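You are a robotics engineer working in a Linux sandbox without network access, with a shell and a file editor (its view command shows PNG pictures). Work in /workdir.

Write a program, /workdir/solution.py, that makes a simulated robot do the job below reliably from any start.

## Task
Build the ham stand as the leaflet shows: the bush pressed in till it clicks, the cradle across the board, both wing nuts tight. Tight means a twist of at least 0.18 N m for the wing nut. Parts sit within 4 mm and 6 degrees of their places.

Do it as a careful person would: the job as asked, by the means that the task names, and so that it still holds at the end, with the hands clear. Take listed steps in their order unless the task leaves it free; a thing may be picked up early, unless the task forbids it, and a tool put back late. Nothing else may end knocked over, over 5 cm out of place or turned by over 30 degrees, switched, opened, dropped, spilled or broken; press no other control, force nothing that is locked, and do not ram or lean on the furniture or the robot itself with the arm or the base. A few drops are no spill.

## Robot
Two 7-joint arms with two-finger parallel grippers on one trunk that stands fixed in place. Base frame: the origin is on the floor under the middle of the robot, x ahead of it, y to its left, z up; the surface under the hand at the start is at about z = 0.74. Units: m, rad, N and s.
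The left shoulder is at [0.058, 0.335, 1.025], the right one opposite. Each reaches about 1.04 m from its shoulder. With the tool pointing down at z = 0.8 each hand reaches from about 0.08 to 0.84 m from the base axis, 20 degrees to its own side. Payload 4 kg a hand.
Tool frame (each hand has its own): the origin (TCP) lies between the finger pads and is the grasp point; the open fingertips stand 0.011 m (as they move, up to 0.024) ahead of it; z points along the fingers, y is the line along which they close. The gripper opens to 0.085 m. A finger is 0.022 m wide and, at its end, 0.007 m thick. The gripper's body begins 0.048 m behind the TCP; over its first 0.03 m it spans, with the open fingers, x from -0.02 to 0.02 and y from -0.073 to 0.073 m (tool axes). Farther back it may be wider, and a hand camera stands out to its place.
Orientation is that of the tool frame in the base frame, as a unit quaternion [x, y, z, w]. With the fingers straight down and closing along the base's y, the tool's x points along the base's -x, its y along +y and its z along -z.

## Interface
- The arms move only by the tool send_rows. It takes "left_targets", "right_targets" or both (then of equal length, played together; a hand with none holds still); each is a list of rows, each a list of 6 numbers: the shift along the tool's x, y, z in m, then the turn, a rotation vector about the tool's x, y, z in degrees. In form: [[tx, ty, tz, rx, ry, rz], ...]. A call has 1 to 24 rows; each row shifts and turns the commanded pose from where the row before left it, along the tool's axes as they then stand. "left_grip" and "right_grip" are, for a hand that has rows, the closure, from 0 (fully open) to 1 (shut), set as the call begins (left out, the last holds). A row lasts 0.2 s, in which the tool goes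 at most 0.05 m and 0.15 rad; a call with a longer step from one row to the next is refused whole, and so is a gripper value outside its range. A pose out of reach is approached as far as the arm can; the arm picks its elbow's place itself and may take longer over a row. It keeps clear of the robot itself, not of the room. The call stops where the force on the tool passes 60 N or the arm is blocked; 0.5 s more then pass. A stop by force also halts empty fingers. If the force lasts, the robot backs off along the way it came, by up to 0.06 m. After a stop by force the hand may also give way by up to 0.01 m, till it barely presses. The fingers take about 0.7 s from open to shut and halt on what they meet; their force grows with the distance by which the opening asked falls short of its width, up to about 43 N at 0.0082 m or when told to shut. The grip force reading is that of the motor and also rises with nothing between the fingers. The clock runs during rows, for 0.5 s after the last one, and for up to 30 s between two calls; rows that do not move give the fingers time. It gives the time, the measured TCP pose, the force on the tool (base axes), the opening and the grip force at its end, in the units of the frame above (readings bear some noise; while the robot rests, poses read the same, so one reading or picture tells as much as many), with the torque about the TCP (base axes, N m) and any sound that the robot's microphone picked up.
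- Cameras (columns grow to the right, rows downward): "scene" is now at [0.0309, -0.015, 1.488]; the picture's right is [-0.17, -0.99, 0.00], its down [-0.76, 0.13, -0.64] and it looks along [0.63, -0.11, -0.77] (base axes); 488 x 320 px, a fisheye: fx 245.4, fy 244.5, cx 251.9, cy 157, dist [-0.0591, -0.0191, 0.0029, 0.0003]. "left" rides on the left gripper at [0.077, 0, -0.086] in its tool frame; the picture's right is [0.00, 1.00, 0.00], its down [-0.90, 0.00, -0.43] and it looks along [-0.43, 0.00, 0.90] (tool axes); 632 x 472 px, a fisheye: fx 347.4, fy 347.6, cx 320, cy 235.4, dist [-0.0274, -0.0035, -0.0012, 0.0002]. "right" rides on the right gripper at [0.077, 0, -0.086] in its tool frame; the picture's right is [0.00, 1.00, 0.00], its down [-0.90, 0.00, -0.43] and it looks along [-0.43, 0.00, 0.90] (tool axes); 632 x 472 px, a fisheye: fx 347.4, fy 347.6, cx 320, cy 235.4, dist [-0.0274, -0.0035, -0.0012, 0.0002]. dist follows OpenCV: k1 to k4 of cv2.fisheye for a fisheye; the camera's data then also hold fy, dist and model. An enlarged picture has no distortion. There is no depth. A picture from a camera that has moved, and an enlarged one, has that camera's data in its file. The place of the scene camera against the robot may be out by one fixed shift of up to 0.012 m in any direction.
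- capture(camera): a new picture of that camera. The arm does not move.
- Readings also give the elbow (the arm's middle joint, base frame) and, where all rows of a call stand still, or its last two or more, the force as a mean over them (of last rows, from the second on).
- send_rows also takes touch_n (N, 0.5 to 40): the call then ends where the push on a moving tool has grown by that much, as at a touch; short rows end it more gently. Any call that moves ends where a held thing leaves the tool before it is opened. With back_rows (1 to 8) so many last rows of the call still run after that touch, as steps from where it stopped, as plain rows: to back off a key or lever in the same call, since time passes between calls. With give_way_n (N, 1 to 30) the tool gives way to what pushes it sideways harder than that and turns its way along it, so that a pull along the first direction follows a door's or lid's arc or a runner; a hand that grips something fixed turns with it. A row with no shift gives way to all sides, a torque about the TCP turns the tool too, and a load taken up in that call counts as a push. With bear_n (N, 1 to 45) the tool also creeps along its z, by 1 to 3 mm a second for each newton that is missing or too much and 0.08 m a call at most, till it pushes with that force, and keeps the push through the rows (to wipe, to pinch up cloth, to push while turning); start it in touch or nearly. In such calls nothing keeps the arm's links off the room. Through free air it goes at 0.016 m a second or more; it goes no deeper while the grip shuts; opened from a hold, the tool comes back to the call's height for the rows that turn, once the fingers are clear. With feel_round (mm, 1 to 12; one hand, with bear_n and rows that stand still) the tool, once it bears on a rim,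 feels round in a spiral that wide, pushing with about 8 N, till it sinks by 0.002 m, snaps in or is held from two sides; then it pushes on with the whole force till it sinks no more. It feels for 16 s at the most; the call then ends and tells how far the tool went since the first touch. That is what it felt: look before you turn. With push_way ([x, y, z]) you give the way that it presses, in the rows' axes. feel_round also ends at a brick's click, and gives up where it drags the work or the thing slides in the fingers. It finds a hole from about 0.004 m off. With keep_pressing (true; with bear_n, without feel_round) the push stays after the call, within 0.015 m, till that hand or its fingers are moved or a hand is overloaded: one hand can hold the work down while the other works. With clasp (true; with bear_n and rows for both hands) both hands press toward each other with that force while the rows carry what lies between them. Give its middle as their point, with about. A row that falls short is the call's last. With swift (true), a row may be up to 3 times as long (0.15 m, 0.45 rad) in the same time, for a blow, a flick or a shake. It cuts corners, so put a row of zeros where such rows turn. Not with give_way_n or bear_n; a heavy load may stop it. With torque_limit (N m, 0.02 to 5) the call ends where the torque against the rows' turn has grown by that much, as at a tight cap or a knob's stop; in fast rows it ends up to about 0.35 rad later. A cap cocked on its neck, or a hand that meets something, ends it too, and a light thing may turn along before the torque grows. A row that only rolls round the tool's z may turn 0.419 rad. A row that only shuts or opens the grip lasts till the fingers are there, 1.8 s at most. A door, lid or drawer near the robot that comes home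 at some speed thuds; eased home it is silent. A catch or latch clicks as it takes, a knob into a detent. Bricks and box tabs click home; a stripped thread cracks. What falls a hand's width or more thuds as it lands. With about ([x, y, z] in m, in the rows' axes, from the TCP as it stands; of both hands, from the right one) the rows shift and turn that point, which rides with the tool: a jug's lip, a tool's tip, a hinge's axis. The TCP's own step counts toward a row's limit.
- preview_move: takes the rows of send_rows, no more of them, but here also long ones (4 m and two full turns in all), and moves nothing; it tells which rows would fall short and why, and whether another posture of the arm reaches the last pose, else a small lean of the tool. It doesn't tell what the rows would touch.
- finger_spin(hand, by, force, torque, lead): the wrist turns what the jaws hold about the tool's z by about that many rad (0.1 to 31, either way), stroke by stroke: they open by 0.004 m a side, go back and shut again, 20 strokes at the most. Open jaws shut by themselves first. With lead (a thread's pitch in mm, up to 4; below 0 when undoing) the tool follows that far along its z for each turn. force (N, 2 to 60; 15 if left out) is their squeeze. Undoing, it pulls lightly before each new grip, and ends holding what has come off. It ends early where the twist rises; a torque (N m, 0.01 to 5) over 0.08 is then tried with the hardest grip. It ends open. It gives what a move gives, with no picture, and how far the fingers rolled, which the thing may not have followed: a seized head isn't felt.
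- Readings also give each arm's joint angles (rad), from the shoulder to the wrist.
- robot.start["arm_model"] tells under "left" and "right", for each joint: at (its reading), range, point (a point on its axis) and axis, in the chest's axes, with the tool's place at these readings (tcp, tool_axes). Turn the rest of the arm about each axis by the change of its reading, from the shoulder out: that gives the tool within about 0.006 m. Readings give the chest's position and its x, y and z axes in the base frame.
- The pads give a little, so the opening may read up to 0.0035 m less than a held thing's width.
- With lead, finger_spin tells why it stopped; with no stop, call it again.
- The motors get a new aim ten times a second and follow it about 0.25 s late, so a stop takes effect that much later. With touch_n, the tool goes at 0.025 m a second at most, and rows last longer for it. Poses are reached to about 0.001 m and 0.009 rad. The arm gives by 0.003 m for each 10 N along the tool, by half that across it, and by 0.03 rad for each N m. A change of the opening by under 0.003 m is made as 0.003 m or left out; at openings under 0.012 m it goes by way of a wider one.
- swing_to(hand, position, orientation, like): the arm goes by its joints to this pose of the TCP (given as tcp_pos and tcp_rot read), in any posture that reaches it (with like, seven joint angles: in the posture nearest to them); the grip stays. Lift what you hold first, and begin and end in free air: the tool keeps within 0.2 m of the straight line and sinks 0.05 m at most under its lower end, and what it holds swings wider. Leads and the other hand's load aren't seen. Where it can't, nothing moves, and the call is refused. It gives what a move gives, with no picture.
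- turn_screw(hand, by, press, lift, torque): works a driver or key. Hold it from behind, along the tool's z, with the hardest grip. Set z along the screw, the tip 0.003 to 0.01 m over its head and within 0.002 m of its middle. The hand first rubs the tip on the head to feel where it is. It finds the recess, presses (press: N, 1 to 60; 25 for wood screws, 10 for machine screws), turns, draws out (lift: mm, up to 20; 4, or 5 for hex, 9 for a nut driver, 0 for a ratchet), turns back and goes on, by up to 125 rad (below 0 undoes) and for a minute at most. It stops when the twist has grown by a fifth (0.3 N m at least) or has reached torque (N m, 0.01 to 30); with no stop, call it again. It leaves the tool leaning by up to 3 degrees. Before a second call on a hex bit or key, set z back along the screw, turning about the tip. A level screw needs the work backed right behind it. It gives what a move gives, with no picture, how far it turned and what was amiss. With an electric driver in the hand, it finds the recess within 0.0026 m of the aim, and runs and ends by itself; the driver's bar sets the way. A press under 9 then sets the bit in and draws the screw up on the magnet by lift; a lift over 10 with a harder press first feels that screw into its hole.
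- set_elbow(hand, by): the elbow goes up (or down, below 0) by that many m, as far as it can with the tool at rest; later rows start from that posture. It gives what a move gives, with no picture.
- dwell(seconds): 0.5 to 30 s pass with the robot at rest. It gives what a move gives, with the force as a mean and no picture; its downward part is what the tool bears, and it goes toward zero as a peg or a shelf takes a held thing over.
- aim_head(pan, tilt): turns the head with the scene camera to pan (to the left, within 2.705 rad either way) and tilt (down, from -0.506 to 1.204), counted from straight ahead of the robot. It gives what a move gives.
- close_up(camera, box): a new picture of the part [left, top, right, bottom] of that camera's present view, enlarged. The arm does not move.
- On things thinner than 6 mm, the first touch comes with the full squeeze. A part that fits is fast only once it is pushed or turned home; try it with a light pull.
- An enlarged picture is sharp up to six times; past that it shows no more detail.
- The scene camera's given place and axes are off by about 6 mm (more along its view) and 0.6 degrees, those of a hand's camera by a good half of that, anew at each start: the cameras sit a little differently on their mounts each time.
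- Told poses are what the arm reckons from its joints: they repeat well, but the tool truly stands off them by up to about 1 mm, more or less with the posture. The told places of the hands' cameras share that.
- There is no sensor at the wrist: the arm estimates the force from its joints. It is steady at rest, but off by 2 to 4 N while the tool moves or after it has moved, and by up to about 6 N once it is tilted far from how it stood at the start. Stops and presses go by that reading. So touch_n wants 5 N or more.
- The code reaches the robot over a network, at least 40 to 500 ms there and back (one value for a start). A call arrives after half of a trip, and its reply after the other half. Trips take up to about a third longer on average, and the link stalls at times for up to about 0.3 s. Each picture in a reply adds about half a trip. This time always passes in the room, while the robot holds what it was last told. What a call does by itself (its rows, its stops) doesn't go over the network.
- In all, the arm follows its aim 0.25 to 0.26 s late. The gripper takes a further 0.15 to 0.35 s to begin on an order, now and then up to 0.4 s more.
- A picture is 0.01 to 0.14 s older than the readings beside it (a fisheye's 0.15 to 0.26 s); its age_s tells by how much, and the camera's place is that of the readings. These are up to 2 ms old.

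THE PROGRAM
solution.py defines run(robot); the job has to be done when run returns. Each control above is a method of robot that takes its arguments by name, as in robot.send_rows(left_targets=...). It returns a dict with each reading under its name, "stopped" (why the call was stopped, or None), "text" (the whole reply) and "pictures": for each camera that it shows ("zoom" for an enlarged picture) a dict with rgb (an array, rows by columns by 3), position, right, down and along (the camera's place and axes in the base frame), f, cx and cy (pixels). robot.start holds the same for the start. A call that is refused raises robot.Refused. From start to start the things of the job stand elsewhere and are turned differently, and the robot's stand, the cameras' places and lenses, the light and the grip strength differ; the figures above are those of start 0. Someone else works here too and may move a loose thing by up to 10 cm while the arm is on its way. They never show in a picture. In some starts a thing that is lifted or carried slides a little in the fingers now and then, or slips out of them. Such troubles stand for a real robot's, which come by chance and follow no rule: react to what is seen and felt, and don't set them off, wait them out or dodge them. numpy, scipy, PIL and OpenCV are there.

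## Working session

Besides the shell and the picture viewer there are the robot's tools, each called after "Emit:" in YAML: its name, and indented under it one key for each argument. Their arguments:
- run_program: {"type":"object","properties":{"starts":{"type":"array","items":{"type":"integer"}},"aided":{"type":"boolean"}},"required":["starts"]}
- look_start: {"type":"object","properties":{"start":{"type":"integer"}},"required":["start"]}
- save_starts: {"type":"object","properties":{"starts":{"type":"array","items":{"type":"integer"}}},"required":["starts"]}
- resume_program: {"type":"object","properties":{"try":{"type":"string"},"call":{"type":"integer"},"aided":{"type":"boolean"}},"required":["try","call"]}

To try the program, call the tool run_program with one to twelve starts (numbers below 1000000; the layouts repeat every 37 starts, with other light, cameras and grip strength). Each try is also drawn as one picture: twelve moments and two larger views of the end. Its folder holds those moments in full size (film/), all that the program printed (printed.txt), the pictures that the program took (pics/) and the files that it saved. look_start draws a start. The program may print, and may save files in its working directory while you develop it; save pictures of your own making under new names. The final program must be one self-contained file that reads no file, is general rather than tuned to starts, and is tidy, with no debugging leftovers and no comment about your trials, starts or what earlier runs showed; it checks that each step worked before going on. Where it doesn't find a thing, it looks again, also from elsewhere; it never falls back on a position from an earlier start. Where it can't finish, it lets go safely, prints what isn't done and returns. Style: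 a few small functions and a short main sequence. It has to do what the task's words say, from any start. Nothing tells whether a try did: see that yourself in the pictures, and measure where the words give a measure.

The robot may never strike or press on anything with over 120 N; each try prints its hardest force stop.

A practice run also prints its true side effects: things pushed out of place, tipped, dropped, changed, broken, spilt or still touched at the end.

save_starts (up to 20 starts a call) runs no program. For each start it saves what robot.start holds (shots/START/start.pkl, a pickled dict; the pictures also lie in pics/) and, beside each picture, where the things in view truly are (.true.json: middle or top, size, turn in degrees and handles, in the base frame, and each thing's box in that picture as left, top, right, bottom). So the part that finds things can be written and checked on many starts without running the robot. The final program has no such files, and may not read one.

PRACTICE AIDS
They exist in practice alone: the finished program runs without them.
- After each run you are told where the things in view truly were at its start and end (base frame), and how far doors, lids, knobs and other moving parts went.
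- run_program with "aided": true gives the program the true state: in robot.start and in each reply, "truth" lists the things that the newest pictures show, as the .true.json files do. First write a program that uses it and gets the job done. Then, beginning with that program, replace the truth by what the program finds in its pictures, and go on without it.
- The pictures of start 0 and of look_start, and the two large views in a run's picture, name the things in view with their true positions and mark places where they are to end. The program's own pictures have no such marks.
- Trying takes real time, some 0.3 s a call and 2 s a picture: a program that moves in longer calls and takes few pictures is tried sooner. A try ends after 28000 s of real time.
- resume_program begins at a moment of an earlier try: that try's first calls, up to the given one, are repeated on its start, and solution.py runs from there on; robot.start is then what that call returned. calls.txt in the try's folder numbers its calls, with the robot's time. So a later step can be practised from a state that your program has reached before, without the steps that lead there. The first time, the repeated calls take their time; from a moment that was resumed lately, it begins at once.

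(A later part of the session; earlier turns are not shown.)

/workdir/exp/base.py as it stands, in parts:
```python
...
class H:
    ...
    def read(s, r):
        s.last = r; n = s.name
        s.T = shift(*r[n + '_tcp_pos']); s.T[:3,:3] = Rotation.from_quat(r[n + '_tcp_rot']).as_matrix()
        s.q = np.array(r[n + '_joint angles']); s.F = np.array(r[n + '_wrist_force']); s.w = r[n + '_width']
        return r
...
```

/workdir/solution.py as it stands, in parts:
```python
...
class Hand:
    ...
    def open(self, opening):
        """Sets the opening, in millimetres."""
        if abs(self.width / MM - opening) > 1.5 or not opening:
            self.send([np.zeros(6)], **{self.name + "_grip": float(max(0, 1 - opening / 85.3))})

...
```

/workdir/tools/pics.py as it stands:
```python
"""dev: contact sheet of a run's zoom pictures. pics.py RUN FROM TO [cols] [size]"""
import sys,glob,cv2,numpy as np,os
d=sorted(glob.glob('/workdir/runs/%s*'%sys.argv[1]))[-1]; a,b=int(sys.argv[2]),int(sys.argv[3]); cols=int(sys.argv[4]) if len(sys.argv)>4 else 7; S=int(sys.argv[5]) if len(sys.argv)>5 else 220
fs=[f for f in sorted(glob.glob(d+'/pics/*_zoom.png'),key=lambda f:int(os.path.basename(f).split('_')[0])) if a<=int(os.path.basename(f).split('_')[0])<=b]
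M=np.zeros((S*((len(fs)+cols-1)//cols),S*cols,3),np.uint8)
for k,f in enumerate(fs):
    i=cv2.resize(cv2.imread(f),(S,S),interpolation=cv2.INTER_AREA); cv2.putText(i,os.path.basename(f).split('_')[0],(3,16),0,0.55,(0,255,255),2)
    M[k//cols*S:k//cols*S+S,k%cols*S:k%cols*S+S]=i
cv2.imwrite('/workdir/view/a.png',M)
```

```bash
cd /workdir && kill $(cat /tmp/mem.pid); awk '{print $4}' /tmp/mem.log | sort -n | tail -1; cmp solution.py runs/087_start159/solution.py && echo "same as tried"; grep -nE "trace|open\(['\"]|pickle|truth|start [0-9]|TODO|debug" solution.py | head; grep -n "^import\|^from" solution.py; python3 - <<'E'
import cv2,numpy as np
ims=[]
for r in ['086_start123','086_start131']+['087_start%d'%s for s in range(135,160,4)]:
    import glob
    f=sorted(glob.glob('runs/%s/pics/*_zoom.png'%r),key=lambda f:int(f.split('/')[-1].split('_')[0]))
    film=cv2.imread('runs/%s/film.png'%r)[600:1000,0:640]
    film=cv2.resize(film[60:360,100:540],(528,360)); cv2.putText(film,r,(4,20),0,0.6,(255,255,255),2); ims.append(film)
cv2.imwrite('view/a.png',np.vstack([np.hstack(ims[i:i+3]) for i in (0,3,6)]))
E
ls runs/086_start123/film; python3 tools/pics.py 086_start123 640 860 9 170 >/dev/null; cp view/a.png view/b.png; python3 - <<'E'
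import cv2,numpy as np,glob
ims=[]
for r in ['086_start123','086_start131']+['087_start%d'%s for s in range(135,160,4)]:
    f=sorted(glob.glob('/workdir/runs/%s/film/*'%r))[-1]; im=cv2.imread(f); h,w=im.shape[:2]
    im=cv2.resize(im[int(.15*h):int(.85*h),int(.18*w):int(.82*w)],(520,370),interpolation=cv2.INTER_CUBIC); cv2.putText(im,r,(4,20),0,0.6,(255,255,255),2); ims.append(im)
cv2.imwrite('/workdir/view/a.png',np.vstack([np.hstack(ims[i:i+3]) for i in (0,3,6)]))
E
```

```text
2429
same as tried
7:import heapq
8:from collections import namedtuple
9:from contextlib import suppress
10:from functools import cached_property, lru_cache
11:from itertools import product
13:import cv2
14:import numpy as np
15:from scipy import ndimage
16:from scipy.spatial.transform import Rotation
00_0s.png
01_35s.png
02_108s.png
03_182s.png
04_311s.png
05_484s.png
06_739s.png
07_911s.png
08_1127s.png
09_1404s.png
10_1733s.png
11_2036s.png
```

View /workdir/view/a.png

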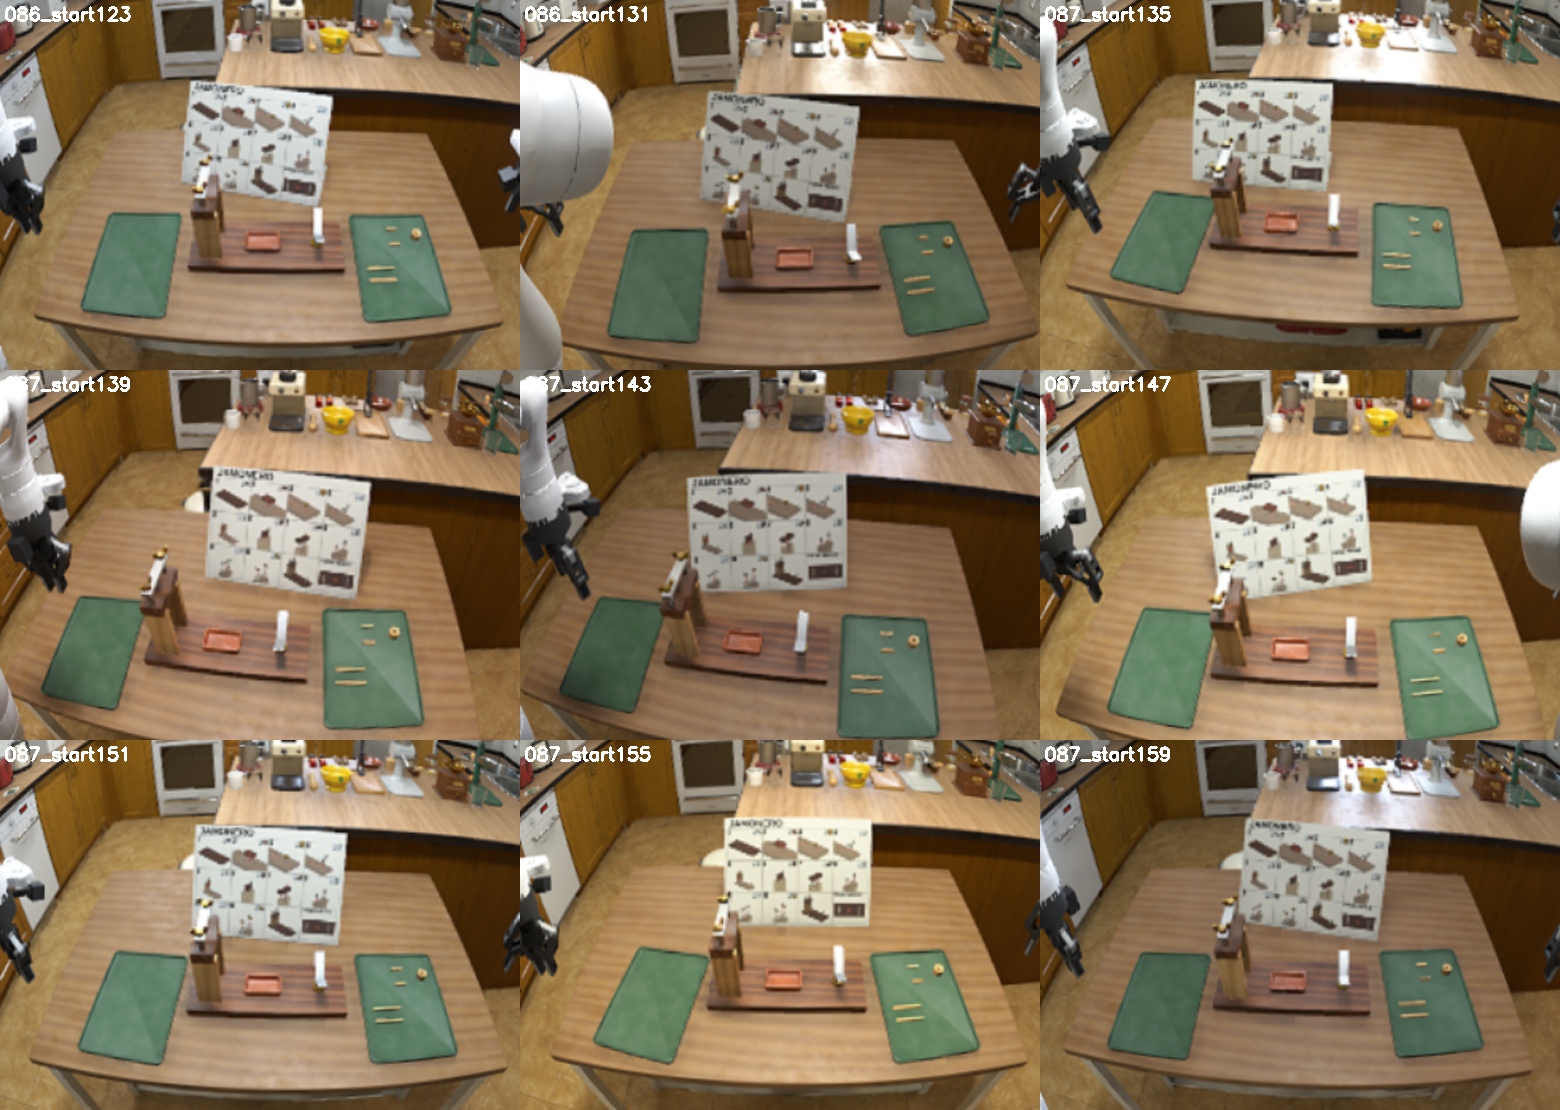

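View /workdir/view/b.png

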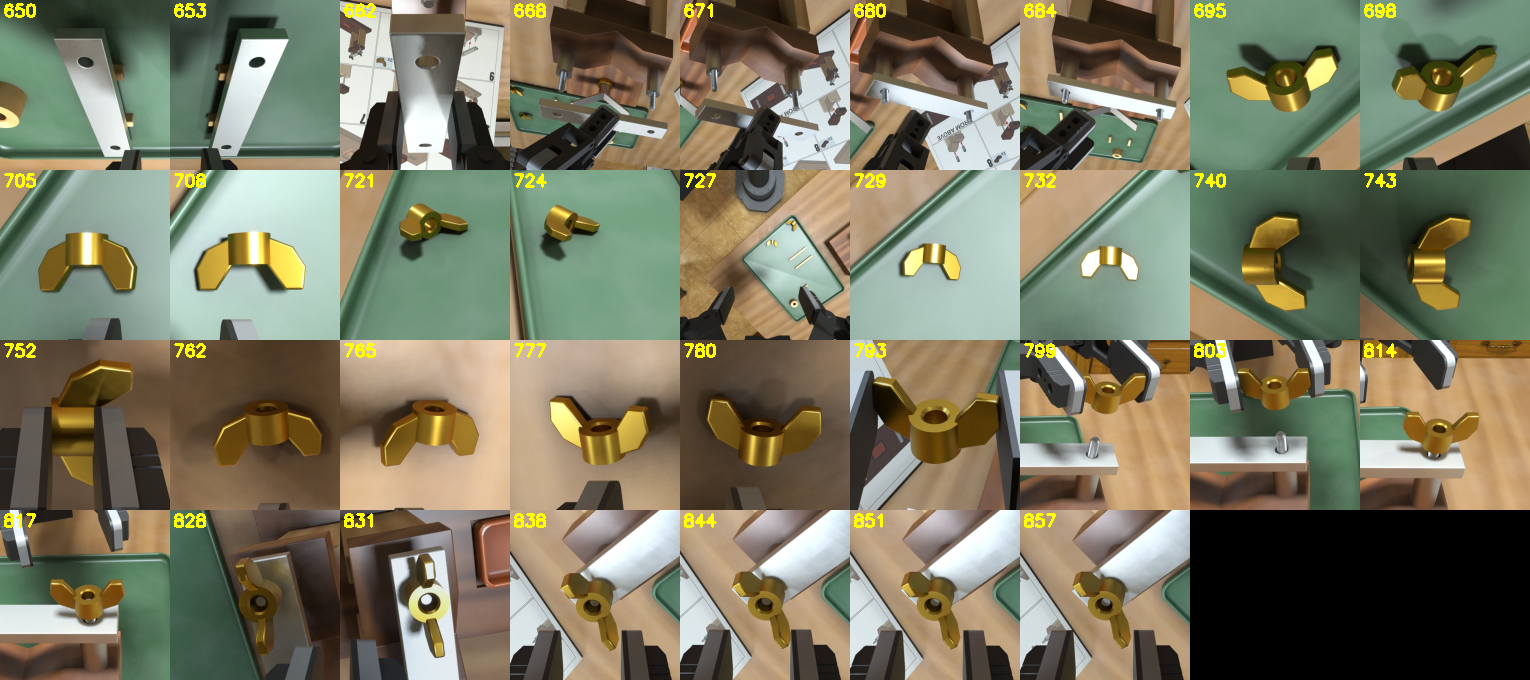

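```bash
cd /workdir && cmp solution.py final_087.py && echo identical && python3 -c "import ast;ast.parse(open('solution.py').read());print('parses')" && wc -l solution.py && grep -nE "open\(|pickle|np\.load|imread|imwrite|truth|\.save\(" solution.py; grep -nE "^def run" solution.py; ls -dt */ | head -8
```

```text
identical
parses
2100 solution.py
929:    def open(self, opening):
1142:            self.open(opening)
1381:        hand.open(85)
1486:    hand.open(opening_for(width))
1498:    hand.open(0)
1517:    hand.open(opening_for(round(hand.width / MM) + 1))
1558:        hand.open(0)
1713:    hand.open(0)
1773:    hand.open(FORK)
2039:            hand.open(0)
2096:def run(robot):
runs/
src_bak87/
__pycache__/
src_bak87a/
src_bak86/
src_bak85/
exp/
src_bak83/
```

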